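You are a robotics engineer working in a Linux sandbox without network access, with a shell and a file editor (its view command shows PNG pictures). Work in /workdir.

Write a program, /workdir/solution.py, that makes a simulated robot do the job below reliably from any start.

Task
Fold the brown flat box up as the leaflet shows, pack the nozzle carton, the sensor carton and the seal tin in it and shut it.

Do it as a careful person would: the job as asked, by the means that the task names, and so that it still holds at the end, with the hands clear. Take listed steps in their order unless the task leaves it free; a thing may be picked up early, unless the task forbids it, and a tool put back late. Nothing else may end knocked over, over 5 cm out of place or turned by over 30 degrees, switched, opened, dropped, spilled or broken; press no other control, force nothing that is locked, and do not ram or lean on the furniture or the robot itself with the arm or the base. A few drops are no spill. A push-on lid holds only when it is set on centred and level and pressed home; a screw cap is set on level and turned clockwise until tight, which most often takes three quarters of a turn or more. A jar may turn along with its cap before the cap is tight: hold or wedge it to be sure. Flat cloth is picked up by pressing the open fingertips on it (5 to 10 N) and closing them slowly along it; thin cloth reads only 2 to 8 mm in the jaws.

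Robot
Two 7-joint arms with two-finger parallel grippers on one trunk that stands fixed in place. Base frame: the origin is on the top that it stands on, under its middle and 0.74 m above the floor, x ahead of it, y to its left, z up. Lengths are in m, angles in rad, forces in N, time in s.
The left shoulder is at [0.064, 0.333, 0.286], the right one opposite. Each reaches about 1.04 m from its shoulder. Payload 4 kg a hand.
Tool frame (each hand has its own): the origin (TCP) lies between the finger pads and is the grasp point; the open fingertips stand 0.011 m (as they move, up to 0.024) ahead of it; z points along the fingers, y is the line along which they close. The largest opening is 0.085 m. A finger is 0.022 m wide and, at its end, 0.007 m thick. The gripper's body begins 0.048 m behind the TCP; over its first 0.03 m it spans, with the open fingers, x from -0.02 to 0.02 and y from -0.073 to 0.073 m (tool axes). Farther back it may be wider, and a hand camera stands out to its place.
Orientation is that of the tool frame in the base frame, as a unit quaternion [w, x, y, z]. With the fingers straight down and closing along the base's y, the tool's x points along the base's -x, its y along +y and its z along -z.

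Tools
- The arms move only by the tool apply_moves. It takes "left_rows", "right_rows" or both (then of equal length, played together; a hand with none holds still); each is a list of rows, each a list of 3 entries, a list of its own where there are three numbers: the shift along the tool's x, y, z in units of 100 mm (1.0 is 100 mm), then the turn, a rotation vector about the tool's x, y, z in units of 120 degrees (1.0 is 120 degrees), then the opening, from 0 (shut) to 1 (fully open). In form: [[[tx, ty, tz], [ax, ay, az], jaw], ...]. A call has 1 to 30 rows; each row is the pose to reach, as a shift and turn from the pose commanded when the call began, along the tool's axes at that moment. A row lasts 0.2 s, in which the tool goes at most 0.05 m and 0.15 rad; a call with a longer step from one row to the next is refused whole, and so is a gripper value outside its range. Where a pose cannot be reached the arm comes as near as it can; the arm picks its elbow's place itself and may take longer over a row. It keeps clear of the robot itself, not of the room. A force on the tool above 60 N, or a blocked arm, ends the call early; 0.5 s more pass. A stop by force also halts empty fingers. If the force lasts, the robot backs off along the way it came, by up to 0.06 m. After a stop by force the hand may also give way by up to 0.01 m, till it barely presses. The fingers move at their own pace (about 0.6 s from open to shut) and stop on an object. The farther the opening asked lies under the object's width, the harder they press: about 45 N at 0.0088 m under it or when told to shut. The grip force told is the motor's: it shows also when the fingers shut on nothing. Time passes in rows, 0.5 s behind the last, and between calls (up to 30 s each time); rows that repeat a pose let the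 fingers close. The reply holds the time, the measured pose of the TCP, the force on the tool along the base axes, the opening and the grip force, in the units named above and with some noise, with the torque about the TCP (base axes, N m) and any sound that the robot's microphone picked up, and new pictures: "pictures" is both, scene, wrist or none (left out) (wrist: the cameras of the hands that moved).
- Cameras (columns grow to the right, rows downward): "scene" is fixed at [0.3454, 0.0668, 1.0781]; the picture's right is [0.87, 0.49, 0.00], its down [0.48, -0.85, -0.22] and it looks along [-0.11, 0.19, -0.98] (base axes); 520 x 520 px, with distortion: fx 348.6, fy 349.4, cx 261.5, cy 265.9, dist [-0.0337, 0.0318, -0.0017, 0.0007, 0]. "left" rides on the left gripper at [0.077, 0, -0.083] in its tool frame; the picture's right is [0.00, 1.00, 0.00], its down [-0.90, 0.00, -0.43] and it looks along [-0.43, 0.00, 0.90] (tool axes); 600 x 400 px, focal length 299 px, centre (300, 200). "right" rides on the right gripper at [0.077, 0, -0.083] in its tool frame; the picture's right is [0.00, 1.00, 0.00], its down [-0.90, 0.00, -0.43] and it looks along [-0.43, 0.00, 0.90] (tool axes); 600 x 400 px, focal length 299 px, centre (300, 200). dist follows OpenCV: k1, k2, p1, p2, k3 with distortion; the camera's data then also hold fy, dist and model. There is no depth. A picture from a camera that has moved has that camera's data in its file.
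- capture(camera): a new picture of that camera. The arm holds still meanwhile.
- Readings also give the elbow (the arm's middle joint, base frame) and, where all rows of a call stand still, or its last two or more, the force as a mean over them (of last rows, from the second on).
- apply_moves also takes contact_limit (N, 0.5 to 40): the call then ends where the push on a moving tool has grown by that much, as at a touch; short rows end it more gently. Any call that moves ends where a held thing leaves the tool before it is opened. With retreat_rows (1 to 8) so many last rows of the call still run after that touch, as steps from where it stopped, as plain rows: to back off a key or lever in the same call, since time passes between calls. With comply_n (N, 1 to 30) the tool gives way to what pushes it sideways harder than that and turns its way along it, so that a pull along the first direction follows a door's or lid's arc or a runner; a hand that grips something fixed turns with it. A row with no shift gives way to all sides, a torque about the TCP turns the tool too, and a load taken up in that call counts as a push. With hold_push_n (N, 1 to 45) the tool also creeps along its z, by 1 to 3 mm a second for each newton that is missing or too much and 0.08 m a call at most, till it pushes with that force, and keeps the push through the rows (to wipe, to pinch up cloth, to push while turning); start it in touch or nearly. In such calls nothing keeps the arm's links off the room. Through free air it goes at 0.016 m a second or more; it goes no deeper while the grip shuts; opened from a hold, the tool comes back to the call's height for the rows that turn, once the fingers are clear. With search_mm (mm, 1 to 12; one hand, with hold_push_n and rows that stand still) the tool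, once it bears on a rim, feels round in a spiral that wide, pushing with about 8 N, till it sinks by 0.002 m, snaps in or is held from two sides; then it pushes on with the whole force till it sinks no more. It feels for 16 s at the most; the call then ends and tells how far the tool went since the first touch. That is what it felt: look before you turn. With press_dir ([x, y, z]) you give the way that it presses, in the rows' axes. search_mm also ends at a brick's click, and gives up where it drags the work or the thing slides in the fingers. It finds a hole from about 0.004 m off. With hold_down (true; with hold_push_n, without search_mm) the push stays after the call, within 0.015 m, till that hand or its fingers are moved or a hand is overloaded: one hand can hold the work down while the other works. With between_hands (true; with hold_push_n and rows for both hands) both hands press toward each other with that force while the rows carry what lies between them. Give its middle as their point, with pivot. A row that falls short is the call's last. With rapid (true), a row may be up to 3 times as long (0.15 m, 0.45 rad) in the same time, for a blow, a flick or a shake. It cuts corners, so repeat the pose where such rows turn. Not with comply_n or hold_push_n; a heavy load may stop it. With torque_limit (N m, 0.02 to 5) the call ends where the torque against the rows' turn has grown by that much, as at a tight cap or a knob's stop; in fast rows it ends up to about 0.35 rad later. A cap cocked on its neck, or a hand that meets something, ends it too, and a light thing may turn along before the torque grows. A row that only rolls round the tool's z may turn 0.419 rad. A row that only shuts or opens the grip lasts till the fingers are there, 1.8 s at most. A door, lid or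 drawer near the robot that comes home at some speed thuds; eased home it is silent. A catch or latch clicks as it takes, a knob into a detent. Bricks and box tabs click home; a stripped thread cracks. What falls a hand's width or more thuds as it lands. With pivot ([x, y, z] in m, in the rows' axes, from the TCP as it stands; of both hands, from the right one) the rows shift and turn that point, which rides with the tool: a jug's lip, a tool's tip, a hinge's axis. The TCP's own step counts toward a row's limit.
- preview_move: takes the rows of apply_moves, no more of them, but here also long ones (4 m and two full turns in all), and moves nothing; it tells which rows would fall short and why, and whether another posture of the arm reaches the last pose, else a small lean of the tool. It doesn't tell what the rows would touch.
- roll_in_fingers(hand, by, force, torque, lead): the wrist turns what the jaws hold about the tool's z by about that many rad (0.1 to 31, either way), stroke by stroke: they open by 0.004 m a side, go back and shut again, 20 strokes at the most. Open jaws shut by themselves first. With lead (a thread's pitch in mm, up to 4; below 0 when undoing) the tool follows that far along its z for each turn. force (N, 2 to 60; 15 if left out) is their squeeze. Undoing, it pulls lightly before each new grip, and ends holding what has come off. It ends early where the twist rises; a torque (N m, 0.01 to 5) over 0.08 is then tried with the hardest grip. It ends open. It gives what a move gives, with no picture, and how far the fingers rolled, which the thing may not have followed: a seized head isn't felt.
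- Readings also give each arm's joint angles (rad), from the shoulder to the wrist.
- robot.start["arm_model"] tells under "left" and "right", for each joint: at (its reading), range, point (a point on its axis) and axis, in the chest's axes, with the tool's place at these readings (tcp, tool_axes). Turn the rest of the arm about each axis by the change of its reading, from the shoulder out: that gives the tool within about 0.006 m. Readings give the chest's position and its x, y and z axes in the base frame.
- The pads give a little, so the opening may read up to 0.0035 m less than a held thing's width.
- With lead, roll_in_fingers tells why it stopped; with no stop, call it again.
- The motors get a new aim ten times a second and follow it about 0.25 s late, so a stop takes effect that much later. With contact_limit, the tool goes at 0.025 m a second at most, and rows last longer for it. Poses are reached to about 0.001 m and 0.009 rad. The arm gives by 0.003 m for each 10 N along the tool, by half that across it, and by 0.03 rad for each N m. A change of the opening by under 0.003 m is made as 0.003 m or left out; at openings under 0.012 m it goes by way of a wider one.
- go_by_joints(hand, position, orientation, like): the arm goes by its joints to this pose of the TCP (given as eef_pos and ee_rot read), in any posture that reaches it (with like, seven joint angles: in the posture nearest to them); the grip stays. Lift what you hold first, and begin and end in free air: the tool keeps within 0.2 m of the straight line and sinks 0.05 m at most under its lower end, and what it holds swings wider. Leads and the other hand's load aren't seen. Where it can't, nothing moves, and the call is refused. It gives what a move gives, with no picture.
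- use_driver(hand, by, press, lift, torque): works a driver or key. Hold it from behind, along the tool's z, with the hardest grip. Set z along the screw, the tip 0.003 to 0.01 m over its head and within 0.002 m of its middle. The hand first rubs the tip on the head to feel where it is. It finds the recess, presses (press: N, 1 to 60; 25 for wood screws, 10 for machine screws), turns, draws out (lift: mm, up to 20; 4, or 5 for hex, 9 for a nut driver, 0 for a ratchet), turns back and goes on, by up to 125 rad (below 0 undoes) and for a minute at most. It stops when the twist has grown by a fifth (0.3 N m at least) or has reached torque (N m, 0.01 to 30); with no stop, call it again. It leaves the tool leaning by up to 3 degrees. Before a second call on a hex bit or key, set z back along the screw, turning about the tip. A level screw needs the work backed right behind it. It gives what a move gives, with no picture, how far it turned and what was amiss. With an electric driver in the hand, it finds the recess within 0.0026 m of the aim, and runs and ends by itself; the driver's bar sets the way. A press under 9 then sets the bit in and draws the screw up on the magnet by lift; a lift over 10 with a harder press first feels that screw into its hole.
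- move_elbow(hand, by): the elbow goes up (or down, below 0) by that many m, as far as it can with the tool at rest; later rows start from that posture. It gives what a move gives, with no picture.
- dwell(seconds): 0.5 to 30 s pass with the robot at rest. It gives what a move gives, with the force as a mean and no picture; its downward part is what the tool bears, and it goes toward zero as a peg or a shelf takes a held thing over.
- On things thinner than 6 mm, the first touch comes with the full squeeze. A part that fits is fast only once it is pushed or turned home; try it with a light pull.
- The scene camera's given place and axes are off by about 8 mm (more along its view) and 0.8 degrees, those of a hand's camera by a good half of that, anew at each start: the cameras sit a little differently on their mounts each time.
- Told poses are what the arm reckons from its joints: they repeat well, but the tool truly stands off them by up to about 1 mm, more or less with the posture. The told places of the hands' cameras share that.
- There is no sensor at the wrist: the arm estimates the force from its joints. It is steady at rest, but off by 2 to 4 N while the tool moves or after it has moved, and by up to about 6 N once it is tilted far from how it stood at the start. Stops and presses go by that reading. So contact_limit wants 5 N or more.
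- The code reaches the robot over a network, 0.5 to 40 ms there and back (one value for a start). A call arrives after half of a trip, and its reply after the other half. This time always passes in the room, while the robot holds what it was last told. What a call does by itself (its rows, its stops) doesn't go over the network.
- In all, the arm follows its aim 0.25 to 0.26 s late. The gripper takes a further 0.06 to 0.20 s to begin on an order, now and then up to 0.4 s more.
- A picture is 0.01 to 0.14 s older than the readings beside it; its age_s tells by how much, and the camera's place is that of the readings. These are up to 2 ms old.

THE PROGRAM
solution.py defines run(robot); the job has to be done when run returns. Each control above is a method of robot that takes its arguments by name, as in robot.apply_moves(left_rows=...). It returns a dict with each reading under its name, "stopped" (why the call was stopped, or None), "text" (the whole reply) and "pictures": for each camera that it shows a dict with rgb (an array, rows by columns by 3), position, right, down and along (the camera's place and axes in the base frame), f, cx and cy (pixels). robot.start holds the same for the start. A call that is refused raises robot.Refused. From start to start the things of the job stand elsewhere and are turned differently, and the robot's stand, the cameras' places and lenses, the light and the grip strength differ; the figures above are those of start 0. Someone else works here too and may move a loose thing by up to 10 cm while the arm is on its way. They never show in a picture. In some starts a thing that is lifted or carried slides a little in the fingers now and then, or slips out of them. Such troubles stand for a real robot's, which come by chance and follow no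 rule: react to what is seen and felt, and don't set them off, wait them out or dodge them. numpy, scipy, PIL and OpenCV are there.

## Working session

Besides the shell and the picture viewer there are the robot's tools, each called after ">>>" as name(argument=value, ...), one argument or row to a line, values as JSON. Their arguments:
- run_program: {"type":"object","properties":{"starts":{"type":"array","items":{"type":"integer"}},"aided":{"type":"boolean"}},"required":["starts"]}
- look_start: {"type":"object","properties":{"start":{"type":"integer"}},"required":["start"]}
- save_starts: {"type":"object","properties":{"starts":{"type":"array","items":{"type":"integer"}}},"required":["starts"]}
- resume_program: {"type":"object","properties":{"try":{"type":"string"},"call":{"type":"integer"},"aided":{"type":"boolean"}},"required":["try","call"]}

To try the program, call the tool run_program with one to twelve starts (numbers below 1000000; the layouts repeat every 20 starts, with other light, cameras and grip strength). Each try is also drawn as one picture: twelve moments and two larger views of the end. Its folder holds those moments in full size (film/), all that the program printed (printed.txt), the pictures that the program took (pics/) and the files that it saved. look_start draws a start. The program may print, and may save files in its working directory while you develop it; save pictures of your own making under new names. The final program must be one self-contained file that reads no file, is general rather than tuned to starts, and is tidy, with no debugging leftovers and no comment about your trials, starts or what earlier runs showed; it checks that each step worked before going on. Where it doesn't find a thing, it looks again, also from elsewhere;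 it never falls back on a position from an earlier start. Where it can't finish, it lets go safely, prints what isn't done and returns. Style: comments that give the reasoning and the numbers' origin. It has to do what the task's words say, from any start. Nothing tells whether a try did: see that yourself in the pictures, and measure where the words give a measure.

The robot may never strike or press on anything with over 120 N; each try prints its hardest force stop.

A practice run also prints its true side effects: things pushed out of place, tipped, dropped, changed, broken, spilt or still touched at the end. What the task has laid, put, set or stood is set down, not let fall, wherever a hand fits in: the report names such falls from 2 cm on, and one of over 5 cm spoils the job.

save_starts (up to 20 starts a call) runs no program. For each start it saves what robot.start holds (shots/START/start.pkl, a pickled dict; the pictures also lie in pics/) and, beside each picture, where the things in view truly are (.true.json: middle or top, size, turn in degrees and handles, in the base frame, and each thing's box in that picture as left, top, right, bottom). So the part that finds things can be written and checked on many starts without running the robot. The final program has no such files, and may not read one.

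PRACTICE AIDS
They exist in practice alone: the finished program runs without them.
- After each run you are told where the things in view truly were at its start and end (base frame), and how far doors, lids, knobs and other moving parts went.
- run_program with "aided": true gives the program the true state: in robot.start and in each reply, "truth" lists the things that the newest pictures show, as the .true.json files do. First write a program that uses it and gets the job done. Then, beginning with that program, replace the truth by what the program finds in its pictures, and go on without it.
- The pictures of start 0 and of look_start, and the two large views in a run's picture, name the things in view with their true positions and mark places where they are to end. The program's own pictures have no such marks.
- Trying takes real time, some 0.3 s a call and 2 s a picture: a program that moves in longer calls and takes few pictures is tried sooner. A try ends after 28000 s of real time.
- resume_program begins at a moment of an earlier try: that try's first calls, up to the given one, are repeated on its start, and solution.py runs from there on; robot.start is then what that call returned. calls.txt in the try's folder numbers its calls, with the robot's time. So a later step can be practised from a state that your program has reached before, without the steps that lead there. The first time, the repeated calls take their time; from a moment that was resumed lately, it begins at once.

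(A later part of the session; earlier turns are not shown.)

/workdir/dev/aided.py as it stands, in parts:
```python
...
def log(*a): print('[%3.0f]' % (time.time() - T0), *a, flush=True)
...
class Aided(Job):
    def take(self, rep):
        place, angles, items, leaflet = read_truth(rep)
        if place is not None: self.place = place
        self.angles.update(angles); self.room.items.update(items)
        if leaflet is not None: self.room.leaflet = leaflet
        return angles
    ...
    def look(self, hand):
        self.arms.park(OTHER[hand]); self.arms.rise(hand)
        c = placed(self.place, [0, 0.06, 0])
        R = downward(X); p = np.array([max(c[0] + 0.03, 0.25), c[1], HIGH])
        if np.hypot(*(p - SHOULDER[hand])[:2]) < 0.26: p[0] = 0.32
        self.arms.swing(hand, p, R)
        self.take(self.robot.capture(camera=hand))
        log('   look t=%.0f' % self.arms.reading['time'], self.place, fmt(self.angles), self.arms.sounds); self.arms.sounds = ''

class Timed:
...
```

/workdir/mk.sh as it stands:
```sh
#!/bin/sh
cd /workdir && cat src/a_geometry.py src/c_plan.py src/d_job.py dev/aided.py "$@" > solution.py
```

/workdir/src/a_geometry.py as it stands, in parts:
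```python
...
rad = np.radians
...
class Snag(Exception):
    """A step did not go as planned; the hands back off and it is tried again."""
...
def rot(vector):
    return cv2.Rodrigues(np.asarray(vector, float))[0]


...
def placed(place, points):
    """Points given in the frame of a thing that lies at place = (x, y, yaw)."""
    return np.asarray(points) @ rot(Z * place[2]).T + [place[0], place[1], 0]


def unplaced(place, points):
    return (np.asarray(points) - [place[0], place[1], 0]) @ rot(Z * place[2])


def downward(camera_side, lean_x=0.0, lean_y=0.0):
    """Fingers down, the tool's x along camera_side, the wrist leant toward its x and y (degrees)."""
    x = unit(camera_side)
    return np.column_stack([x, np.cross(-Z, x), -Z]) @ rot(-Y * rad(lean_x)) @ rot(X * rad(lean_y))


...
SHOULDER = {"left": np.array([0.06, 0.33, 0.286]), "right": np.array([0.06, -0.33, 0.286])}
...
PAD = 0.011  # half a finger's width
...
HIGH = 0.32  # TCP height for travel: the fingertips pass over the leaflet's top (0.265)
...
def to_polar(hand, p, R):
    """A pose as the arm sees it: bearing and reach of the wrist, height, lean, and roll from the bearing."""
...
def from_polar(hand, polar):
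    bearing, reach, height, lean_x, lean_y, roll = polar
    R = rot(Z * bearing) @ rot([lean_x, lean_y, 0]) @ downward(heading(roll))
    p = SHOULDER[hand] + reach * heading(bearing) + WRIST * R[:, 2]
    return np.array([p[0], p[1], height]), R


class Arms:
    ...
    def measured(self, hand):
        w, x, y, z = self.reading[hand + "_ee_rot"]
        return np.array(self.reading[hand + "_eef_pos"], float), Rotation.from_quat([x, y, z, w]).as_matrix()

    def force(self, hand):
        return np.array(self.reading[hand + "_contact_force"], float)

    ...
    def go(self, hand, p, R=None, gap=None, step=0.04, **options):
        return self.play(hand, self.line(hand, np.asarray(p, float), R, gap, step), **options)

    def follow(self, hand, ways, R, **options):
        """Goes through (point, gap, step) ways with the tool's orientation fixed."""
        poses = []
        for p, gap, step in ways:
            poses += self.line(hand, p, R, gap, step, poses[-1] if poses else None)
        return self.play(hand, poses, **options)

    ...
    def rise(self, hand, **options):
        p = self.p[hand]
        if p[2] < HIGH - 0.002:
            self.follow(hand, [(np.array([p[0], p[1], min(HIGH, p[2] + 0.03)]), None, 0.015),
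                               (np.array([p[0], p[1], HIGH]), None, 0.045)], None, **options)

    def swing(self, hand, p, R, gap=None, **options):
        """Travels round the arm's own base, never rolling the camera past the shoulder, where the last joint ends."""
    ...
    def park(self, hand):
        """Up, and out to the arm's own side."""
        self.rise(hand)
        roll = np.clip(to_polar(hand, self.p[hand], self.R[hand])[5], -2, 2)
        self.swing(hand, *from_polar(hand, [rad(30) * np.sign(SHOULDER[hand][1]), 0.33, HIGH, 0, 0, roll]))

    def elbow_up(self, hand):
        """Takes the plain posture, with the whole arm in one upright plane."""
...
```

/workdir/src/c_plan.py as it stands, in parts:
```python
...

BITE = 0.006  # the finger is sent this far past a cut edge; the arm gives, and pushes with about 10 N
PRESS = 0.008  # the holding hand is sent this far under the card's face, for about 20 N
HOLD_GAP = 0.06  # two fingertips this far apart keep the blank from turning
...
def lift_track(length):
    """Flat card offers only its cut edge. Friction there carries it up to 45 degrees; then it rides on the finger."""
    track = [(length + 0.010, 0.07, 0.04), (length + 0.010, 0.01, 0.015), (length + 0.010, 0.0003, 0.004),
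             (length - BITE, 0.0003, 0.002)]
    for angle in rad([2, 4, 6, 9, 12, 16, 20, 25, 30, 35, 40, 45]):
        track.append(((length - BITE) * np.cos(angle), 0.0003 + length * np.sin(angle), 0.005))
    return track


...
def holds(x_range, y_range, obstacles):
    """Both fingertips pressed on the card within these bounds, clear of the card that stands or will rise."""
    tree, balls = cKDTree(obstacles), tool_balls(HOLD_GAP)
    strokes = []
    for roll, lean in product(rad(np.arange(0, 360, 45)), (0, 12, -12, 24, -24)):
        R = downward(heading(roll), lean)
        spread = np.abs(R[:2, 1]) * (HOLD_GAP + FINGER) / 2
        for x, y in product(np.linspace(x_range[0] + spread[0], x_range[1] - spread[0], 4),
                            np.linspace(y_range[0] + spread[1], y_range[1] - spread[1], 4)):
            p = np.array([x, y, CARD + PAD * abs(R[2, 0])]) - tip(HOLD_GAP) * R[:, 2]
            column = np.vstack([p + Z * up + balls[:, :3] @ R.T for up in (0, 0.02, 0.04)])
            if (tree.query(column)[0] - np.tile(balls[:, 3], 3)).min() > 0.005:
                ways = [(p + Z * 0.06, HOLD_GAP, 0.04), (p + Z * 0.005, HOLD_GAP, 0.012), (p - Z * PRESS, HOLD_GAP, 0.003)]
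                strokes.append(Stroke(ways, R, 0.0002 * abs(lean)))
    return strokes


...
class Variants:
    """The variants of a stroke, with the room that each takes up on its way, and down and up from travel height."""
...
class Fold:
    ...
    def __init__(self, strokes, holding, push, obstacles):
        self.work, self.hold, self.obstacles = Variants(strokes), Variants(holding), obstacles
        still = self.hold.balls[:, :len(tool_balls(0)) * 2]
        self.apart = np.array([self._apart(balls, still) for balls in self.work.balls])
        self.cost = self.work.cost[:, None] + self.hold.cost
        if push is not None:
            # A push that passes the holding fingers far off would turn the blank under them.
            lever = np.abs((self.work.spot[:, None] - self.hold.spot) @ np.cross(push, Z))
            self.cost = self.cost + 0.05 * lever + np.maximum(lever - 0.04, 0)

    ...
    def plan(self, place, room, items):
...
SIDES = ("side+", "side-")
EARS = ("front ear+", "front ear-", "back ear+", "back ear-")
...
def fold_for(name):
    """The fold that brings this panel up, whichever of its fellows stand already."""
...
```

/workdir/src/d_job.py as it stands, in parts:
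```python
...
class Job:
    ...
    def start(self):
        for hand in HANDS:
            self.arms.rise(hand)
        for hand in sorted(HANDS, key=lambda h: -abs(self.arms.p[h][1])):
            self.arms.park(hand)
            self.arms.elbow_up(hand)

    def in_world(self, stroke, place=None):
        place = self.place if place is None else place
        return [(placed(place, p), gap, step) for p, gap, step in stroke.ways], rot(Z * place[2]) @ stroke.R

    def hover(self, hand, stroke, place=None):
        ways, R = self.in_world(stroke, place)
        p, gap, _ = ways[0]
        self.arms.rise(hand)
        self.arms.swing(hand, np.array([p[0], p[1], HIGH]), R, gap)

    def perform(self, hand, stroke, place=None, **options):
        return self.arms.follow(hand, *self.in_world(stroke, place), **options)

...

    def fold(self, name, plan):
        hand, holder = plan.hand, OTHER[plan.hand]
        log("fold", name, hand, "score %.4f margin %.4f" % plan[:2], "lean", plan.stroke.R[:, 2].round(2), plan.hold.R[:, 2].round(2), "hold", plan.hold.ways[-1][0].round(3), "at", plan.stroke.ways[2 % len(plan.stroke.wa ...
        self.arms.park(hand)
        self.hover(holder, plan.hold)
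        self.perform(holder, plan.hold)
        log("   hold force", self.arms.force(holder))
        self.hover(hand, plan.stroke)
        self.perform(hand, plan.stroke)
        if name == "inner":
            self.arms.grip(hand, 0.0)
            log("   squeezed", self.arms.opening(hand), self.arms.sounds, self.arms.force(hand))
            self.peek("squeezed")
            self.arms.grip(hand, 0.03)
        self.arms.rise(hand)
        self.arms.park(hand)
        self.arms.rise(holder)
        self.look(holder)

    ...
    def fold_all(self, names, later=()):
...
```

>>> run_program(
  starts=[2],
  aided=true,
)

```text
start 2: the program ran to its end; ended at 49 s after 21 calls; force stops 0; side effects: kit box is still touched; picture: runs/019_start2/film.png
truly, at the start (base frame, m): brown flat box middle [0.218, -0.082, 0.002], turned -4.0 degrees; nozzle carton middle [0.22, -0.401, 0.01], turned 21.0 degrees; brown flat box inside top [0.218, -0.08, 0.003], turned -4.0 degrees; seal tin middle [0.001, -0.168, 0.01], turned 114.0 degrees; brown flat box right front ear middle [0.321, -0.198, 0.002], turned to -0.0 degrees (shut 90.0, open 0.0); brown flat box right back ear middle [0.337, 0.015, 0.002], turned to 0.0 degrees (shut 90.0, open 0.0); brown flat box right lid wing middle [0.335, 0.12, 0.002], turned to 0.0 degrees (shut 90.0, open 0.0); brown flat box right side middle [0.329, -0.091, 0.002], turned to 0.0 degrees (shut 90.0, open 0.0); brown flat box inner wall middle [0.206, -0.243, 0.002], turned to 0.0 degrees (shut 90.0, open 0.0); brown flat box wall top middle [0.208, -0.216, 0.002], turned to -0.0 degrees (shut 90.0, open 0.0); brown flat box front wall middle [0.21, -0.188, 0.002], turned to -0.0 degrees (shut 90.0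, open 0.0); brown flat box back wall middle [0.227, 0.024, 0.002], turned to -0.0 degrees (shut 90.0, open 0.0); brown flat box lid middle [0.234, 0.125, 0.002], turned to 0.0 degrees (shut 90.0, open 0.0)
truly, at the end (base frame, m): brown flat box middle [0.217, -0.083, 0.002], turned -4.0 degrees; nozzle carton middle [0.22, -0.401, 0.01], turned 21.0 degrees; brown flat box inside top [0.217, -0.081, 0.003], turned -4.0 degrees; sensor carton middle [0.19, 0.428, 0.01], turned -68.0 degrees; seal tin middle [0.001, -0.168, 0.01], turned 114.0 degrees; brown flat box left side middle [0.106, -0.074, 0.002], turned to 0.0 degrees (shut 90.0, open 0.0); brown flat box right side middle [0.327, -0.091, 0.002], turned to 0.0 degrees (shut 90.0, open 0.0); brown flat box front wall middle [0.208, -0.189, 0.002], turned to 0.0 degrees (shut 90.0, open 0.0); brown flat box back wall middle [0.225, 0.023, 0.002], turned to 0.0 degrees (shut 90.0, open 0.0); brown flat box wall top middle [0.206, -0.216, 0.002], turned to -0.0 degrees (shut 90.0, open 0.0); brown flat box left front ear middle [0.098, -0.181, 0.002], turned to 0.0 degrees (shut 90.0, open 0.0); brown flat box right back ear middle [0.335, 0.014, 0.002], turned to 0.0 degrees (shut 90.0, open 0.0); brown flat box right front ear middle [0.319, -0.198, 0.002], turned to -0.0 degrees (shut 90.0, open 0.0); brown flat box left back ear middle [0.114, 0.031, 0.002], turned to 0.0 degrees (shut 90.0, open 0.0); brown flat box inner wall middle [0.204, -0.244, 0.002], turned to -0.0 degrees (shut 90.0, open 0.0); brown flat box lid middle [0.233, 0.124, 0.002], turned to -0.0 degrees (shut 90.0, open 0.0)
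truly, parts that move: brown flat box right front ear turns from 90 (shut) to 0 (open) degrees: -0 at the start, -0 to -0 on the way, -0 at the end; brown flat box right back ear turns from 90 (shut) to 0 (open) degrees: 0 at the start, 0 to 0 on the way, 0 at the end; brown flat box right lid wing turns from 90 (shut) to 0 (open) degrees: 0 at the start, 0 to 0 on the way, -0 at the end; brown flat box right side turns from 90 (shut) to 0 (open) degrees: 0 at the start, 0 to 11.4 on the way, 0 at the end; brown flat box inner wall turns from 90 (shut) to 0 (open) degrees: 0 at the start, 0 to 0 on the way, -0 at the end; brown flat box wall top turns from 90 (shut) to 0 (open) degrees: -0 at the start, -0 to -0 on the way, -0 at the end; brown flat box front wall turns from 90 (shut) to 0 (open) degrees: -0 at the start, -0 to -0 on the way, 0 at the end; brown flat box back wall turns from 90 (shut) to 0 (open) degrees: -0 at the start, -0 to -0 on the way, 0 at the end
442, 0.495, 0.3203] [0.6, -1.1, -1.2] [-0.4  0.1  0.2  1.8 -0.   1.3  2. ]
[ 12]       #6 go_by_joints  0 sim 1.2 real 1.1   
[ 14]       #7 apply_moves right 1 sim 0.7 real 1.5 [0.3458, -0.4951, 0.3195] [-0.6, -0.5, -0.8] [-0.5  0.1  0.1  1.8 -0.   1.3 -2. ]
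[ 18]       #8 apply_moves left 15 sim 4.4 real 4.0 [0.2537, -0.0224, 0.3204] [-0.1, -0.4, -0.6] [ 1.4  0.2  0.4  1.6 -0.1  1.4 -1. ]
[ 20]    look t=18 [ 0.2183 -0.082  -0.0785]  
[ 22]       #10 apply_moves right 1 sim 1.6 real 1.3 [0.3458, -0.4951, 0.3195] [-0.6, -0.6, -0.7] [-0.5  0.1  0.1  1.8 -0.   1.3 -2. ]
[ 27]       #11 apply_moves left 24 sim 6.1 real 4.9 [0.1895, -0.0909, 0.32] [0.2, 0.8, -0.8] [ 1.3  0.3 -0.1  1.5  0.2  1.3  1.7]
[ 31]       #12 apply_moves left 16 sim 3.7 real 4.5 [0.1897, -0.091, 0.0227] [-1.1, 1.9, 14.1] [1.4 0.7 0.  1.9 0.4 0.5 1.4]
[ 41]       #13 apply_moves right 19 sim 4.3 real 9.8 [0.374, -0.0937, 0.3198] [-0.1, -1.6, 0.1] [ 0.1  0.3 -0.7  1.6  0.2  1.4 -0.9]
[ 49]       #14 apply_moves right 13 sim 3.1 real 7.9 [0.3742, -0.0944, 0.0242] [-0.8, -0.7, 0.7] [ 0.4  0.7 -0.4  2.   0.5  0.5 -1.2]
[ 49] err [-0.3 -0.1 -0.1] [-0.11  0.12  0.03] gap 0.0 
[ 55]       #15 apply_moves right 9 sim 2.4 real 5.6 [0.3628, -0.0936, 0.0252] [8.4, -1.1, -1.4] [ 0.4  0.7 -0.4  2.1  0.6  0.5 -1.3]
[ 55] err [ 4.3 -0.6  0.9] [-0.02 -0.46 -0.32] gap 0.0 
[ 58]       #16 apply_moves right 2 sim 0.9 real 3.6 [0.3625, -0.0937, 0.0277] [7.6, -1.2, -3.3] [ 0.4  0.7 -0.4  2.1  0.6  0.5 -1.3]
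[ 58] err [ 4.1 -0.7 -0. ] [-0.13 -0.45 -0.2 ] gap 0.0 side+=4
[ 61]       #17 apply_moves right 3 sim 1.1 real 3.3 [0.3613, -0.0936, 0.0348] [7.2, -0.9, -3.3] [ 0.4  0.7 -0.4  2.1  0.5  0.5 -1.3]
[ 61] err [ 3.7 -0.7  0.3] [-0.13 -0.45 -0.2 ] gap 0.0 side+=11
[ 66]       #18 apply_moves right 7 sim 1.9 real 4.5 [0.3457, -0.0922, 0.059] [0.5, -0.9, -1.3] [ 0.4  0.6 -0.5  2.1  0.5  0.6 -1.3]
[ 66] err [-0.2 -0.2 -0.1] [-0.11  0.12 -0.09] gap 0.0 
[ 69]       #19 apply_moves right 5 sim 1.6 real 3.5 [0.3167, -0.0892, 0.0612] [0.4, 0.4, 1.1] [ 0.4  0.6 -0.5  2.1  0.5  0.5 -1.3]
[ 69] err [-0.3  0.5 -0.2] [-0.11  0.    0.03] gap 0.0 
[ 76]       #20 apply_moves right 8 sim 2.1 real 6.2 [0.2825, -0.0869, 0.0404] [0.9, 0.0, -0.1] [ 0.5  0.6 -0.4  2.2  0.5  0.4 -1.4]
[ 76] err [-0.3  0.1  0.1] [-0.11  0.12  0.03] gap 0.0 
[ 82]       #21 apply_moves right 11 sim 2.7 real 6.1 [0.3232, -0.0907, 0.0935] [-0.6, 0.5, -1.7] [ 0.3  0.5 -0.5  2.1  0.4  0.6 -1.3]
[ 82] err [ 0.  -0.5 -0.5] [-0.11  0.   -0.09] gap 0.0
```

```bash
cd /workdir && cat runs/019_start2/printed.txt
```

```text
[  2]       #1 apply_moves left 3 sim 1.5 real 1.5 [0.5954, 0.0218, 0.3201] [0.9, -1.0, -2.0] [ 0.5  0.8 -0.3  0.6  0.2  1.8  2.6]
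[  3]       #2 apply_moves right 4 sim 1.3 real 1.2 [0.4662, -0.3787, 0.3207] [-0.2, -0.1, -0.7] [ 0.6  0.3  1.   1.6 -0.3  1.4 -2.7]
[  4]       #3 apply_moves right 5 sim 1.7 real 1.6 [0.3458, -0.4949, 0.3198] [0.5, 0.5, -0.6] [ 0.4  0.1  1.   1.8 -0.1  1.3 -1.9]
[  7]       #4 go_by_joints  0 sim 3.3 real 2.8   
[ 11]       #5 apply_moves left 16 sim 3.8 real 4.2 [0.3442, 0.495, 0.3203] [0.6, -1.1, -1.2] [-0.4  0.1  0.2  1.8 -0.   1.3  2. ]
[ 12]       #6 go_by_joints  0 sim 1.2 real 1.1   
[ 14]       #7 apply_moves right 1 sim 0.7 real 1.5 [0.3458, -0.4951, 0.3195] [-0.6, -0.5, -0.8] [-0.5  0.1  0.1  1.8 -0.   1.3 -2. ]
[ 18]       #8 apply_moves left 15 sim 4.4 real 4.0 [0.2537, -0.0224, 0.3204] [-0.1, -0.4, -0.6] [ 1.4  0.2  0.4  1.6 -0.1  1.4 -1. ]
[ 20]    look t=18 [ 0.2183 -0.082  -0.0785]  
[ 22]       #10 apply_moves right 1 sim 1.6 real 1.3 [0.3458, -0.4951, 0.3195] [-0.6, -0.6, -0.7] [-0.5  0.1  0.1  1.8 -0.   1.3 -2. ]
[ 27]       #11 apply_moves left 24 sim 6.1 real 4.9 [0.1895, -0.0909, 0.32] [0.2, 0.8, -0.8] [ 1.3  0.3 -0.1  1.5  0.2  1.3  1.7]
[ 31]       #12 apply_moves left 16 sim 3.7 real 4.5 [0.1897, -0.091, 0.0227] [-1.1, 1.9, 14.1] [1.4 0.7 0.  1.9 0.4 0.5 1.4]
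[ 41]       #13 apply_moves right 19 sim 4.3 real 9.8 [0.374, -0.0937, 0.3198] [-0.1, -1.6, 0.1] [ 0.1  0.3 -0.7  1.6  0.2  1.4 -0.9]
[ 49]       #14 apply_moves right 13 sim 3.1 real 7.9 [0.3742, -0.0944, 0.0242] [-0.8, -0.7, 0.7] [ 0.4  0.7 -0.4  2.   0.5  0.5 -1.2]
[ 49] err [-0.3 -0.1 -0.1] [-0.11  0.12  0.03] gap 0.0 
[ 55]       #15 apply_moves right 9 sim 2.4 real 5.6 [0.3628, -0.0936, 0.0252] [8.4, -1.1, -1.4] [ 0.4  0.7 -0.4  2.1  0.6  0.5 -1.3]
[ 55] err [ 4.3 -0.6  0.9] [-0.02 -0.46 -0.32] gap 0.0 
[ 58]       #16 apply_moves right 2 sim 0.9 real 3.6 [0.3625, -0.0937, 0.0277] [7.6, -1.2, -3.3] [ 0.4  0.7 -0.4  2.1  0.6  0.5 -1.3]
[ 58] err [ 4.1 -0.7 -0. ] [-0.13 -0.45 -0.2 ] gap 0.0 side+=4
[ 61]       #17 apply_moves right 3 sim 1.1 real 3.3 [0.3613, -0.0936, 0.0348] [7.2, -0.9, -3.3] [ 0.4  0.7 -0.4  2.1  0.5  0.5 -1.3]
[ 61] err [ 3.7 -0.7  0.3] [-0.13 -0.45 -0.2 ] gap 0.0 side+=11
[ 66]       #18 apply_moves right 7 sim 1.9 real 4.5 [0.3457, -0.0922, 0.059] [0.5, -0.9, -1.3] [ 0.4  0.6 -0.5  2.1  0.5  0.6 -1.3]
[ 66] err [-0.2 -0.2 -0.1] [-0.11  0.12 -0.09] gap 0.0 
[ 69]       #19 apply_moves right 5 sim 1.6 real 3.5 [0.3167, -0.0892, 0.0612] [0.4, 0.4, 1.1] [ 0.4  0.6 -0.5  2.1  0.5  0.5 -1.3]
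[ 69] err [-0.3  0.5 -0.2] [-0.11  0.    0.03] gap 0.0 
[ 76]       #20 apply_moves right 8 sim 2.1 real 6.2 [0.2825, -0.0869, 0.0404] [0.9, 0.0, -0.1] [ 0.5  0.6 -0.4  2.2  0.5  0.4 -1.4]
[ 76] err [-0.3  0.1  0.1] [-0.11  0.12  0.03] gap 0.0 
[ 82]       #21 apply_moves right 11 sim 2.7 real 6.1 [0.3232, -0.0907, 0.0935] [-0.6, 0.5, -1.7] [ 0.3  0.5 -0.5  2.1  0.4  0.6 -1.3]
[ 82] err [ 0.  -0.5 -0.5] [-0.11  0.   -0.09] gap 0.0 
```

```bash
cd /workdir && cat > dev/t10.py <<'E'
def run(robot):
    robot = Timed(robot)
    job = Aided(robot); A = job.arms
    job.take(robot.start); job.take(robot.capture(camera='right'))
    place = np.array([0.2183, -0.082, -0.0785])
    hand = 'right'; R = rot(Z * place[2]) @ downward(X)
    log(A.R[hand].round(2), A.force('left'), A.p['left'])
    A.go('left', A.p['left'] - Z * 0.010, step=0.003); log('hold', A.force('left'))
    L = 0.0492
    def at(out, z): return placed(place, [0.0865 + out + PAD, 0, z + 0.024])
    A.go(hand, at(L + 0.006, -0.001), R, step=0.003); f0 = A.force(hand); log('f0', f0)
    def rep(tag):
        p, Rm = A.measured(hand); q = unplaced(place, p + Rm @ [-PAD, 0, 0.024]) - [0.0865, 0, 0]
        a = job.take(A.reading).get('side+', np.nan); sh = unplaced(place, [*job.place[:2], 0])
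        F = (A.force(hand) - f0) @ rot(Z * place[2]); c, s = np.cos(rad(a)), np.sin(rad(a))
        q = q - sh - Z * 0.0015
        log(tag, 'angle %.1f' % a, 'corner radial %.1f above mid %.1f' % (1000 * (q[0] * c + q[2] * s), 1000 * (q[2] * c - q[0] * s)), 'F', F.round(1), 'rad %.1f tan %.1f' % (F[0] * c + F[2] * s, F[2] * c - F[0] * s), 'shift', (sh * 1000).round(1))
    bite = 0.009
    A.go(hand, at(L - bite, -0.001), step=0.002, pictures='wrist'); rep('push')
    for a in rad([3, 6, 9, 12, 15, 18, 22, 26, 30, 35, 40, 45]):
        A.go(hand, at((L - bite) * np.cos(a), (L - bite * 0.5) * np.sin(a) - 0.001), step=0.0015, pictures='wrist'); rep('%.0f' % np.degrees(a))
E
./mk.sh dev/t10.py
```

```text
(no output)
```

>>> resume_program(
  try="runs/019_start2",
  call=14,
  aided=true,
)

```text
start 2: the program ran to its end; ended at 54 s after 16 calls; force stops 0; side effects: kit box is still touched; kit box right side is still touched; picture: runs/020_start2/film.png
truly, at the start (base frame, m): brown flat box middle [0.218, -0.082, 0.002], turned -4.0 degrees; nozzle carton middle [0.22, -0.401, 0.01], turned 21.0 degrees; brown flat box inside top [0.218, -0.08, 0.003], turned -4.0 degrees; seal tin middle [0.001, -0.168, 0.01], turned 114.0 degrees; brown flat box right front ear middle [0.321, -0.198, 0.002], turned to -0.0 degrees (shut 90.0, open 0.0); brown flat box right back ear middle [0.337, 0.015, 0.002], turned to 0.0 degrees (shut 90.0, open 0.0); brown flat box right lid wing middle [0.335, 0.12, 0.002], turned to 0.0 degrees (shut 90.0, open 0.0); brown flat box right side middle [0.329, -0.091, 0.002], turned to 0.0 degrees (shut 90.0, open 0.0); brown flat box inner wall middle [0.206, -0.243, 0.002], turned to 0.0 degrees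 (shut 90.0, open 0.0); brown flat box wall top middle [0.208, -0.216, 0.002], turned to -0.0 degrees (shut 90.0, open 0.0); brown flat box front wall middle [0.21, -0.188, 0.002], turned to -0.0 degrees (shut 90.0, open 0.0); brown flat box back wall middle [0.227, 0.024, 0.002], turned to -0.0 degrees (shut 90.0, open 0.0); brown flat box lid middle [0.234, 0.125, 0.002], turned to 0.0 degrees (shut 90.0, open 0.0)
truly, at the end (base frame, m): brown flat box middle [0.217, -0.082, 0.001], turned -4.0 degrees; nozzle carton middle [0.22, -0.401, 0.01], turned 21.0 degrees; brown flat box inside top [0.217, -0.081, 0.003], turned -4.0 degrees; seal tin middle [0.001, -0.168, 0.01], turned 114.0 degrees; brown flat box right side middle [0.322, -0.09, 0.018], turned to 41.5 degrees (shut 90.0, open 0.0); brown flat box left side middle [0.106, -0.074, 0.002], turned to 0.3 degrees (shut 90.0, open 0.0); brown flat box front wall middle [0.209, -0.188, 0.002], turned to 0.1 degrees (shut 90.0, open 0.0); brown flat box right back ear middle [0.329, 0.015, 0.018], turned to 1.2 degrees (shut 90.0, open 0.0); brown flat box right front ear middle [0.314, -0.197, 0.018], turned to -0.0 degrees (shut 90.0, open 0.0); brown flat box back wall middle [0.225, 0.024, 0.002], turned to 0.5 degrees (shut 90.0, open 0.0); brown flat box wall top middle [0.207, -0.216, 0.002], turned to -0.0 degrees (shut 90.0, open 0.0); brown flat box left front ear middle [0.098, -0.181, 0.002], turned to 0.0 degrees (shut 90.0, open 0.0); brown flat box left back ear middle [0.114, 0.031, 0.002], turned to 0.2 degrees (shut 90.0, open 0.0); brown flat box inner wall middle [0.205, -0.244, 0.002], turned to -0.0 degrees (shut 90.0, open 0.0); brown flat box right lid wing middle [0.333, 0.12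, 0.002], turned to -0.0 degrees (shut 90.0, open 0.0); brown flat box lid middle [0.232, 0.124, 0.002], turned to -0.6 degrees (shut 90.0, open 0.0)
truly, parts that move: brown flat box right front ear turns from 90 (shut) to 0 (open) degrees: -0 at the start, -0 to -0 on the way, -0 at the end; brown flat box right back ear turns from 90 (shut) to 0 (open) degrees: 0 at the start, 0 to 1.2 on the way, 1.2 at the end; brown flat box right lid wing turns from 90 (shut) to 0 (open) degrees: 0 at the start, 0 to 0 on the way, -0 at the end; brown flat box right side turns from 90 (shut) to 0 (open) degrees: 0 at the start, 0 to 41.5 on the way, 41.5 at the end; brown flat box inner wall turns from 90 (shut) to 0 (open) degrees: 0 at the start, 0 to 0 on the way, -0 at the end; brown flat box wall top turns from 90 (shut) to 0 (open) degrees: -0 at the start, -0 to -0 on the way, -0 at the end; brown flat box front wall turns from 90 (shut) to 0 (open) degrees: -0 at the start, -0 to 0.1 on the way, 0.1 at the end; brown flat box back wall turns from 90 (shut) to 0 (open) degrees: -0 at the start, -0 to 0.5 on the way, 0.5 at the end
[ 46] [[ 1.   -0.08 -0.  ]
 [-0.08 -1.   -0.  ]
 [-0.    0.   -1.  ]] [-0.9  1.8 14.1] [ 0.1898 -0.0912  0.0227]
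[ 49] hold [-1.4  3.8 32.2]
[ 50] f0 [ 1.4 -0.2  0.1]
[ 55] push angle 0.5 corner radial 48.7 above mid -1.5 F [11.4 -2.  -0.3] rad 11.4 tan -0.4 shift [-0.6 -0.3  0. ]
[ 58] 3 angle 2.6 corner radial 48.5 above mid -1.6 F [11.3 -0.6 -1.9] rad 11.2 tan -2.4 shift [-0.6 -0.3  0. ]
[ 61] 6 angle 5.4 corner radial 48.4 above mid -1.5 F [10.1 -0.6 -2.8] rad 9.8 tan -3.7 shift [-0.7 -0.3  0. ]
[ 64] 9 angle 7.9 corner radial 48.4 above mid -1.6 F [ 9.2 -0.4 -2.9] rad 8.7 tan -4.1 shift [-0.7 -0.3  0. ]
[ 66] 12 angle 10.1 corner radial 48.3 above mid -1.5 F [ 9.6 -0.7 -3. ] rad 8.9 tan -4.6 shift [-0.8 -0.3  0. ]
[ 70] 15 angle 12.8 corner radial 48.0 above mid -1.3 F [10.3 -1.  -2.8] rad 9.4 tan -5.0 shift [-0.8 -0.5  0. ]
[ 72] 18 angle 15.9 corner radial 48.5 above mid -1.5 F [10.4 -2.1 -2.9] rad 9.2 tan -5.6 shift [-1.1 -0.5  0. ]
[ 75] 22 angle 20.1 corner radial 48.4 above mid -1.4 F [10.6 -1.3 -3.4] rad 8.8 tan -6.8 shift [-1.2 -0.5  0. ]
[ 78] 26 angle 24.0 corner radial 48.5 above mid -1.5 F [10.  -1.9 -2.3] rad 8.2 tan -6.2 shift [-1.3 -0.5  0. ]
[ 81] 30 angle 28.0 corner radial 48.5 above mid -1.5 F [10.4 -1.3 -0.8] rad 8.8 tan -5.6 shift [-1.3 -0.5  0. ]
[ 84] 35 angle 32.8 corner radial 48.2 above mid -1.2 F [ 9.9 -1.3 -0.5] rad 8.1 tan -5.8 shift [-1.3 -0.5  0. ]
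[ 87] 40 angle 37.3 corner radial 48.5 above mid -0.8 F [ 8.5 -0.5 -0.2] rad 6.6 tan -5.3 shift [-1.3 -0.5  0. ]
[ 90] 45 angle 41.5 corner radial 48.4 above mid -0.4 F [ 9.1 -1.   1.9] rad 8.1 tan -4.6 shift [-1.3 -0.5  0. ]
```

```bash
cd /workdir && python3 - <<'E'
s=open('src/c_plan.py').read()
s=s.replace('''BITE = 0.006  # the finger is sent this far past a cut edge; the arm gives, and pushes with about 10 N
PRESS = 0.008  # the holding hand is sent this far under the card's face, for about 20 N''',
'''BITE = 0.009  # the finger is sent this far past a cut edge; the arm gives, and pushes with about 12 N
PRESS = 0.011  # the holding hand is sent this far under the card's face, for 20 to 30 N
AT_EDGE = 4  # so many ways of a lift lead up to the push on the edge''')
s=s.replace('''    track = [(length + 0.010, 0.07, 0.04), (length + 0.010, 0.01, 0.015), (length + 0.010, 0.0003, 0.004),
             (length - BITE, 0.0003, 0.002)]
    for angle in rad([2, 4, 6, 9, 12, 16, 20, 25, 30, 35, 40, 45]):
        track.append(((length - BITE) * np.cos(angle), 0.0003 + length * np.sin(angle), 0.005))
    return track''','''    track = [(length + 0.008, 0.07, 0.045), (length + 0.008, 0.008, 0.016), (length + 0.008, -0.0015, 0.005),
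             (length - BITE, -0.0015, 0.0035)]
    for angle in rad([6, 12, 18, 25, 32, 40, 48]):
        step = 0.0017 if angle < 0.35 else 0.0032
        track.append(((length - BITE) * np.cos(angle), (length - BITE / 2) * np.sin(angle) - 0.001, step * max(1, length / 0.06)))
    return track''')
s=s.replace("self.work, self.hold, self.obstacles = Variants(strokes), Variants(holding), obstacles","self.work, self.hold, self.edge, self.obstacles = Variants(strokes), Variants(holding), push, obstacles")
s=s.replace("(p + Z * 0.06, HOLD_GAP, 0.04), (p + Z * 0.005, HOLD_GAP, 0.012), (p - Z * PRESS, HOLD_GAP, 0.003)","(p + Z * 0.06, HOLD_GAP, 0.045), (p + Z * 0.005, HOLD_GAP, 0.015), (p - Z * PRESS, HOLD_GAP, 0.004)")
open('src/c_plan.py','w').write(s)
s=open('src/d_job.py').read()
s=s.replace('''        self.hover(holder, plan.hold)
        self.perform(holder, plan.hold)
        log("   hold force", self.arms.force(holder))
        self.hover(hand, plan.stroke)
        self.perform(hand, plan.stroke)
''','''        self.hold_down(holder, plan.hold)
        self.hover(hand, plan.stroke)
        if fold_for(name).edge is None:
            self.perform(hand, plan.stroke)
        else:
            self.lift(hand, plan.stroke, fold_for(name).edge)
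''')
s=s.replace('''    def fold(self, name, plan):''','''    def hold_down(self, hand, stroke):
        """Presses with about 28 N. The arm's stiffness varies with its posture, from 2 to 3 N a mm."""
        arms = self.arms
        self.hover(hand, stroke)
        free = arms.force(hand)[2]
        self.perform(hand, stroke)
        missing = 28 - (arms.force(hand)[2] - free)
        log("   hold force", arms.force(hand), free, "give %.4f" % (arms.measured(hand)[0] - arms.p[hand])[2])
        if missing > 20:
            raise Snag("the holding hand found no card")
        if missing > 3:
            arms.go(hand, arms.p[hand] - Z * missing / 2400, step=0.004)

    def lift(self, hand, stroke, outward):
        """Feels where the cut edge is, by how far the arm gives, and makes the stroke from there."""
        arms = self.arms
        ways, R = self.in_world(stroke)
        outward = rot(Z * self.place[2]) @ outward
        arms.follow(hand, ways[:AT_EDGE], R)
        shift = np.zeros(3)
        for _ in range(3):
            give = (arms.measured(hand)[0] - arms.p[hand]) @ outward
            log("   give %.4f" % give, arms.force(hand))
            # A millimetre and a half of the bite goes into the pads and the blank's creep.
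            shift += outward * (give + 0.0015 - BITE)
            if give > 0.003:
                return arms.follow(hand, [(p + shift, gap, step) for p, gap, step in ways[AT_EDGE - 1:]], R)
            arms.go(hand, ways[AT_EDGE - 1][0] + shift, step=0.003)
        raise Snag("the finger found no edge")

    def fold(self, name, plan):''')
s=s.replace('''        self.arms.rise(hand)
        self.arms.park(hand)
        self.arms.rise(holder)
        self.look(holder)''','''        self.arms.rise(hand)
        self.arms.rise(holder)
        self.look(holder)''')
open('src/d_job.py','w').write(s)
s=open('src/a_geometry.py').read()
s=s.replace('''        self.rise(hand)
        roll = np.clip(to_polar(hand, self.p[hand], self.R[hand])[5], -2, 2)
        self.swing(hand, *from_polar(hand, [rad(30) * np.sign(SHOULDER[hand][1]), 0.33, HIGH, 0, 0, roll]))''','''        self.rise(hand)
        roll = np.clip(to_polar(hand, self.p[hand], self.R[hand])[5], -2.2, 2.2)
        p, R = from_polar(hand, [rad(10) * np.sign(SHOULDER[hand][1]), 0.33, HIGH, 0, 0, roll])
        if np.linalg.norm(p - self.p[hand]) > 0.005:
            self.swing(hand, p, R)''')
open('src/a_geometry.py','w').write(s)
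E
cat > dev/t9.py <<'E'
def run(robot):
    robot = Timed(robot)
    job = Aided(robot)
    job.room.leaflet = (-0.1, 0, np.pi); job.room.bench = (-0.3, 0.36, -0.6, 0.6)
    job.take(robot.start)
    job.start()
    job.look('left')
    job.fold_all(SIDES, EARS + ('front', 'inner'))
    job.fold_all(EARS, ('front', 'inner'))
    job.fold_all(['front'], ['inner'])
    job.fold_all(['inner'])
E
sed -i "s/log('   look t=%.0f' % self.arms.reading\['time'\]/log('   look #%d t=%.0f' % (self.robot.n, self.arms.reading['time'])/" dev/aided.py
./mk.sh dev/t9.py
```

```text
(no output)
```

>>> run_program(
  starts=[2],
  aided=true,
)

```text
start 2: the program crashed; ended at 96 s after 33 calls; force stops 0; side effects: none; picture: runs/021_start2/film.png
truly, at the start (base frame, m): brown flat box middle [0.218, -0.082, 0.002], turned -4.0 degrees; nozzle carton middle [0.22, -0.401, 0.01], turned 21.0 degrees; brown flat box inside top [0.218, -0.08, 0.003], turned -4.0 degrees; seal tin middle [0.001, -0.168, 0.01], turned 114.0 degrees; brown flat box right front ear middle [0.321, -0.198, 0.002], turned to -0.0 degrees (shut 90.0, open 0.0); brown flat box right back ear middle [0.337, 0.015, 0.002], turned to 0.0 degrees (shut 90.0, open 0.0); brown flat box right lid wing middle [0.335, 0.12, 0.002], turned to 0.0 degrees (shut 90.0, open 0.0); brown flat box right side middle [0.329, -0.091, 0.002], turned to 0.0 degrees (shut 90.0, open 0.0); brown flat box inner wall middle [0.206, -0.243, 0.002], turned to 0.0 degrees (shut 90.0, open 0.0); brown flat box wall top middle [0.208, -0.216, 0.002], turned to -0.0 degrees (shut 90.0, open 0.0); brown flat box front wall middle [0.21, -0.188, 0.002], turned to -0.0 degrees (shut 90.0, open 0.0); brown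 flat box back wall middle [0.227, 0.024, 0.002], turned to -0.0 degrees (shut 90.0, open 0.0); brown flat box lid middle [0.234, 0.125, 0.002], turned to 0.0 degrees (shut 90.0, open 0.0)
truly, at the end (base frame, m): brown flat box middle [0.22, -0.082, 0.002], turned -4.0 degrees; nozzle carton middle [0.22, -0.401, 0.01], turned 21.0 degrees; brown flat box inside top [0.22, -0.081, 0.003], turned -4.0 degrees; sensor carton middle [0.19, 0.428, 0.01], turned -68.0 degrees; seal tin middle [0.001, -0.168, 0.01], turned 114.0 degrees; brown flat box right side middle [0.331, -0.09, 0.002], turned to 0.4 degrees (shut 90.0, open 0.0); brown flat box right back ear middle [0.339, 0.015, 0.002], turned to 0.0 degrees (shut 90.0, open 0.0); brown flat box back wall middle [0.228, 0.024, 0.002], turned to 0.1 degrees (shut 90.0, open 0.0); brown flat box right front ear middle [0.323, -0.198, 0.002], turned to 0.0 degrees (shut 90.0, open 0.0); brown flat box left back ear middle [0.133, 0.03, 0.024], turned to -2.5 degrees (shut 90.0, open 0.0); brown flat box left side middle [0.126, -0.075, 0.025], turned to 71.9 degrees (shut 90.0, open 0.0); brown flat box front wall middle [0.212, -0.188, 0.002], turned to 0.1 degrees (shut 90.0, open 0.0); brown flat box right lid wing middle [0.336, 0.12, 0.002], turned to -0.0 degrees (shut 90.0, open 0.0); brown flat box lid middle [0.235, 0.125, 0.002], turned to -0.1 degrees (shut 90.0, open 0.0); brown flat box wall top middle [0.21, -0.216, 0.002], turned to -0.0 degrees (shut 90.0, open 0.0); brown flat box left front ear middle [0.117, -0.182, 0.024], turned to -2.6 degrees (shut 90.0, open 0.0)
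truly, parts that move: brown flat box right front ear turns from 90 (shut) to 0 (open) degrees: -0 at the start, -0 to -0 on the way, 0 at the end; brown flat box right back ear turns from 90 (shut) to 0 (open) degrees: 0 at the start, 0 to 0 on the way, 0 at the end; brown flat box right lid wing turns from 90 (shut) to 0 (open) degrees: 0 at the start, 0 to 0 on the way, -0 at the end; brown flat box right side turns from 90 (shut) to 0 (open) degrees: 0 at the start, 0 to 0.4 on the way, 0.4 at the end; brown flat box inner wall turns from 90 (shut) to 0 (open) degrees: 0 at the start, 0 to 0 on the way, -0 at the end; brown flat box wall top turns from 90 (shut) to 0 (open) degrees: -0 at the start, -0 to -0 on the way, -0 at the end; brown flat box front wall turns from 90 (shut) to 0 (open) degrees: -0 at the start, -0 to 0.1 on the way, 0.1 at the end; brown flat box back wall turns from 90 (shut) to 0 (open) degrees: -0 at the start, -0 to 0.2 on the way, 0.1 at the end
[ 16]    look #8 t=15 [ 0.2183 -0.082  -0.0785]  
[ 19] fold side+ right score 0.0171 margin 0.0200 lean [ 0.  0. -1.] [ 0.21 -0.   -0.98] hold [-0.028 -0.011  0.013] at [0.155 0.    0.023]
[ 31]    hold force [-0.6  2.8 21.7] -0.9 give 0.0096
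[ 49]    give 0.0148 [25.  -5.2 -6.4]
[ 73]    !! #17 stopped in row 4 (left hand): the held thing left the tool; the commanded pose is now the measured one
[ 85]    look #21 t=59 [ 0.218  -0.0822 -0.0768]  
[ 85] fold side- left score 0.0045 margin 0.0125 lean [ 0.  0. -1.] [-0.41  0.   -0.91] hold [ 0.032 -0.032  0.014] at [-0.155 -0.06   0.023]
[ 94]    hold force [-3.4 -1.7 28.3] -0.5 give 0.0097
[116]    give 0.0084 [-12.2  -0.1   1.3]
[142]    !! #31 stopped in row 3 (right hand): the held thing left the tool; the commanded pose is now the measured one
[147]    !! #33 stopped in row 8 (right hand): the arm was blocked (hand on the other arm); the commanded pose is now the measured one
Traceback (most recent call last):
  File "solution.py", line 871, in run
    job.fold_all(SIDES, EARS + ('front', 'inner'))
    ~~~~~~~~~~~~^^^^^^^^^^^^^^^^^^^^^^^^^^^^^^^^^^
  File "solution.py", line 783, in fold_all
    self.fold(name, plans[name])
    ~~~~~~~~~^^^^^^^^^^^^^^^^^^^
  File "solution.py", line 729, in fold
    self.look(holder)
    ~~~~~~~~~^^^^^^^^
  File "solution.py", line 841, in look
    self.arms.park(OTHER[hand]); self.arms.rise(hand)
    ~~~~~~~~~~~~~~^^^^^^^^^^^^^
  File "solution.py", line 284, in park
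    self.swing(hand, p, R)
    ~~~~~~~~~~^^^^^^^^^^^^
  File "solution.py", line 276, in swing
    self.play(hand, [(*from_polar(hand, a + (b - a) * i / count), gap) for i in range(1, count + 1)], **options)
    ~~~~~~~~~^^^^^^^^^^^^^^^^^^^^^^^^^^^^^^^^^^^^^^^^^^^^^^^^^^^^^^^^^^^^^^^^^^^^^^^^^^^^^^^^^^^^^^^^^^^^^^^^^^^
  File "solution.py", line 238, in play
    raise Snag(stopped or f"the {hand} hand did not reach its pose")
<run_path>.Snag: stopped in row 8 (right hand): the arm was blocked (hand on the other arm); the commanded pose is now the measured one
```

```bash
cd /workdir && head -40 runs/021_start2/printed.txt | cut -c1-260
```

```text
[ 16]    look #8 t=15 [ 0.2183 -0.082  -0.0785]  
[ 19] fold side+ right score 0.0171 margin 0.0200 lean [ 0.  0. -1.] [ 0.21 -0.   -0.98] hold [-0.028 -0.011  0.013] at [0.155 0.    0.023]
[ 31]    hold force [-0.6  2.8 21.7] -0.9 give 0.0096
[ 49]    give 0.0148 [25.  -5.2 -6.4]
[ 73]    !! #17 stopped in row 4 (left hand): the held thing left the tool; the commanded pose is now the measured one
[ 85]    look #21 t=59 [ 0.218  -0.0822 -0.0768]  
[ 85] fold side- left score 0.0045 margin 0.0125 lean [ 0.  0. -1.] [-0.41  0.   -0.91] hold [ 0.032 -0.032  0.014] at [-0.155 -0.06   0.023]
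[ 94]    hold force [-3.4 -1.7 28.3] -0.5 give 0.0097
[116]    give 0.0084 [-12.2  -0.1   1.3]
[142]    !! #31 stopped in row 3 (right hand): the held thing left the tool; the commanded pose is now the measured one
[147]    !! #33 stopped in row 8 (right hand): the arm was blocked (hand on the other arm); the commanded pose is now the measured one
Traceback (most recent call last):
  File "solution.py", line 871, in run
    job.fold_all(SIDES, EARS + ('front', 'inner'))
    ~~~~~~~~~~~~^^^^^^^^^^^^^^^^^^^^^^^^^^^^^^^^^^
  File "solution.py", line 783, in fold_all
    self.fold(name, plans[name])
    ~~~~~~~~~^^^^^^^^^^^^^^^^^^^
  File "solution.py", line 729, in fold
    self.look(holder)
    ~~~~~~~~~^^^^^^^^
  File "solution.py", line 841, in look
    self.arms.park(OTHER[hand]); self.arms.rise(hand)
    ~~~~~~~~~~~~~~^^^^^^^^^^^^^
  File "solution.py", line 284, in park
    self.swing(hand, p, R)
    ~~~~~~~~~~^^^^^^^^^^^^
  File "solution.py", line 276, in swing
    self.play(hand, [(*from_polar(hand, a + (b - a) * i / count), gap) for i in range(1, count + 1)], **options)
    ~~~~~~~~~^^^^^^^^^^^^^^^^^^^^^^^^^^^^^^^^^^^^^^^^^^^^^^^^^^^^^^^^^^^^^^^^^^^^^^^^^^^^^^^^^^^^^^^^^^^^^^^^^^^
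  File "solution.py", line 238, in play
    raise Snag(stopped or f"the {hand} hand did not reach its pose")
<run_path>.Snag: stopped in row 8 (right hand): the arm was blocked (hand on the other arm); the commanded pose is now the measured one
```

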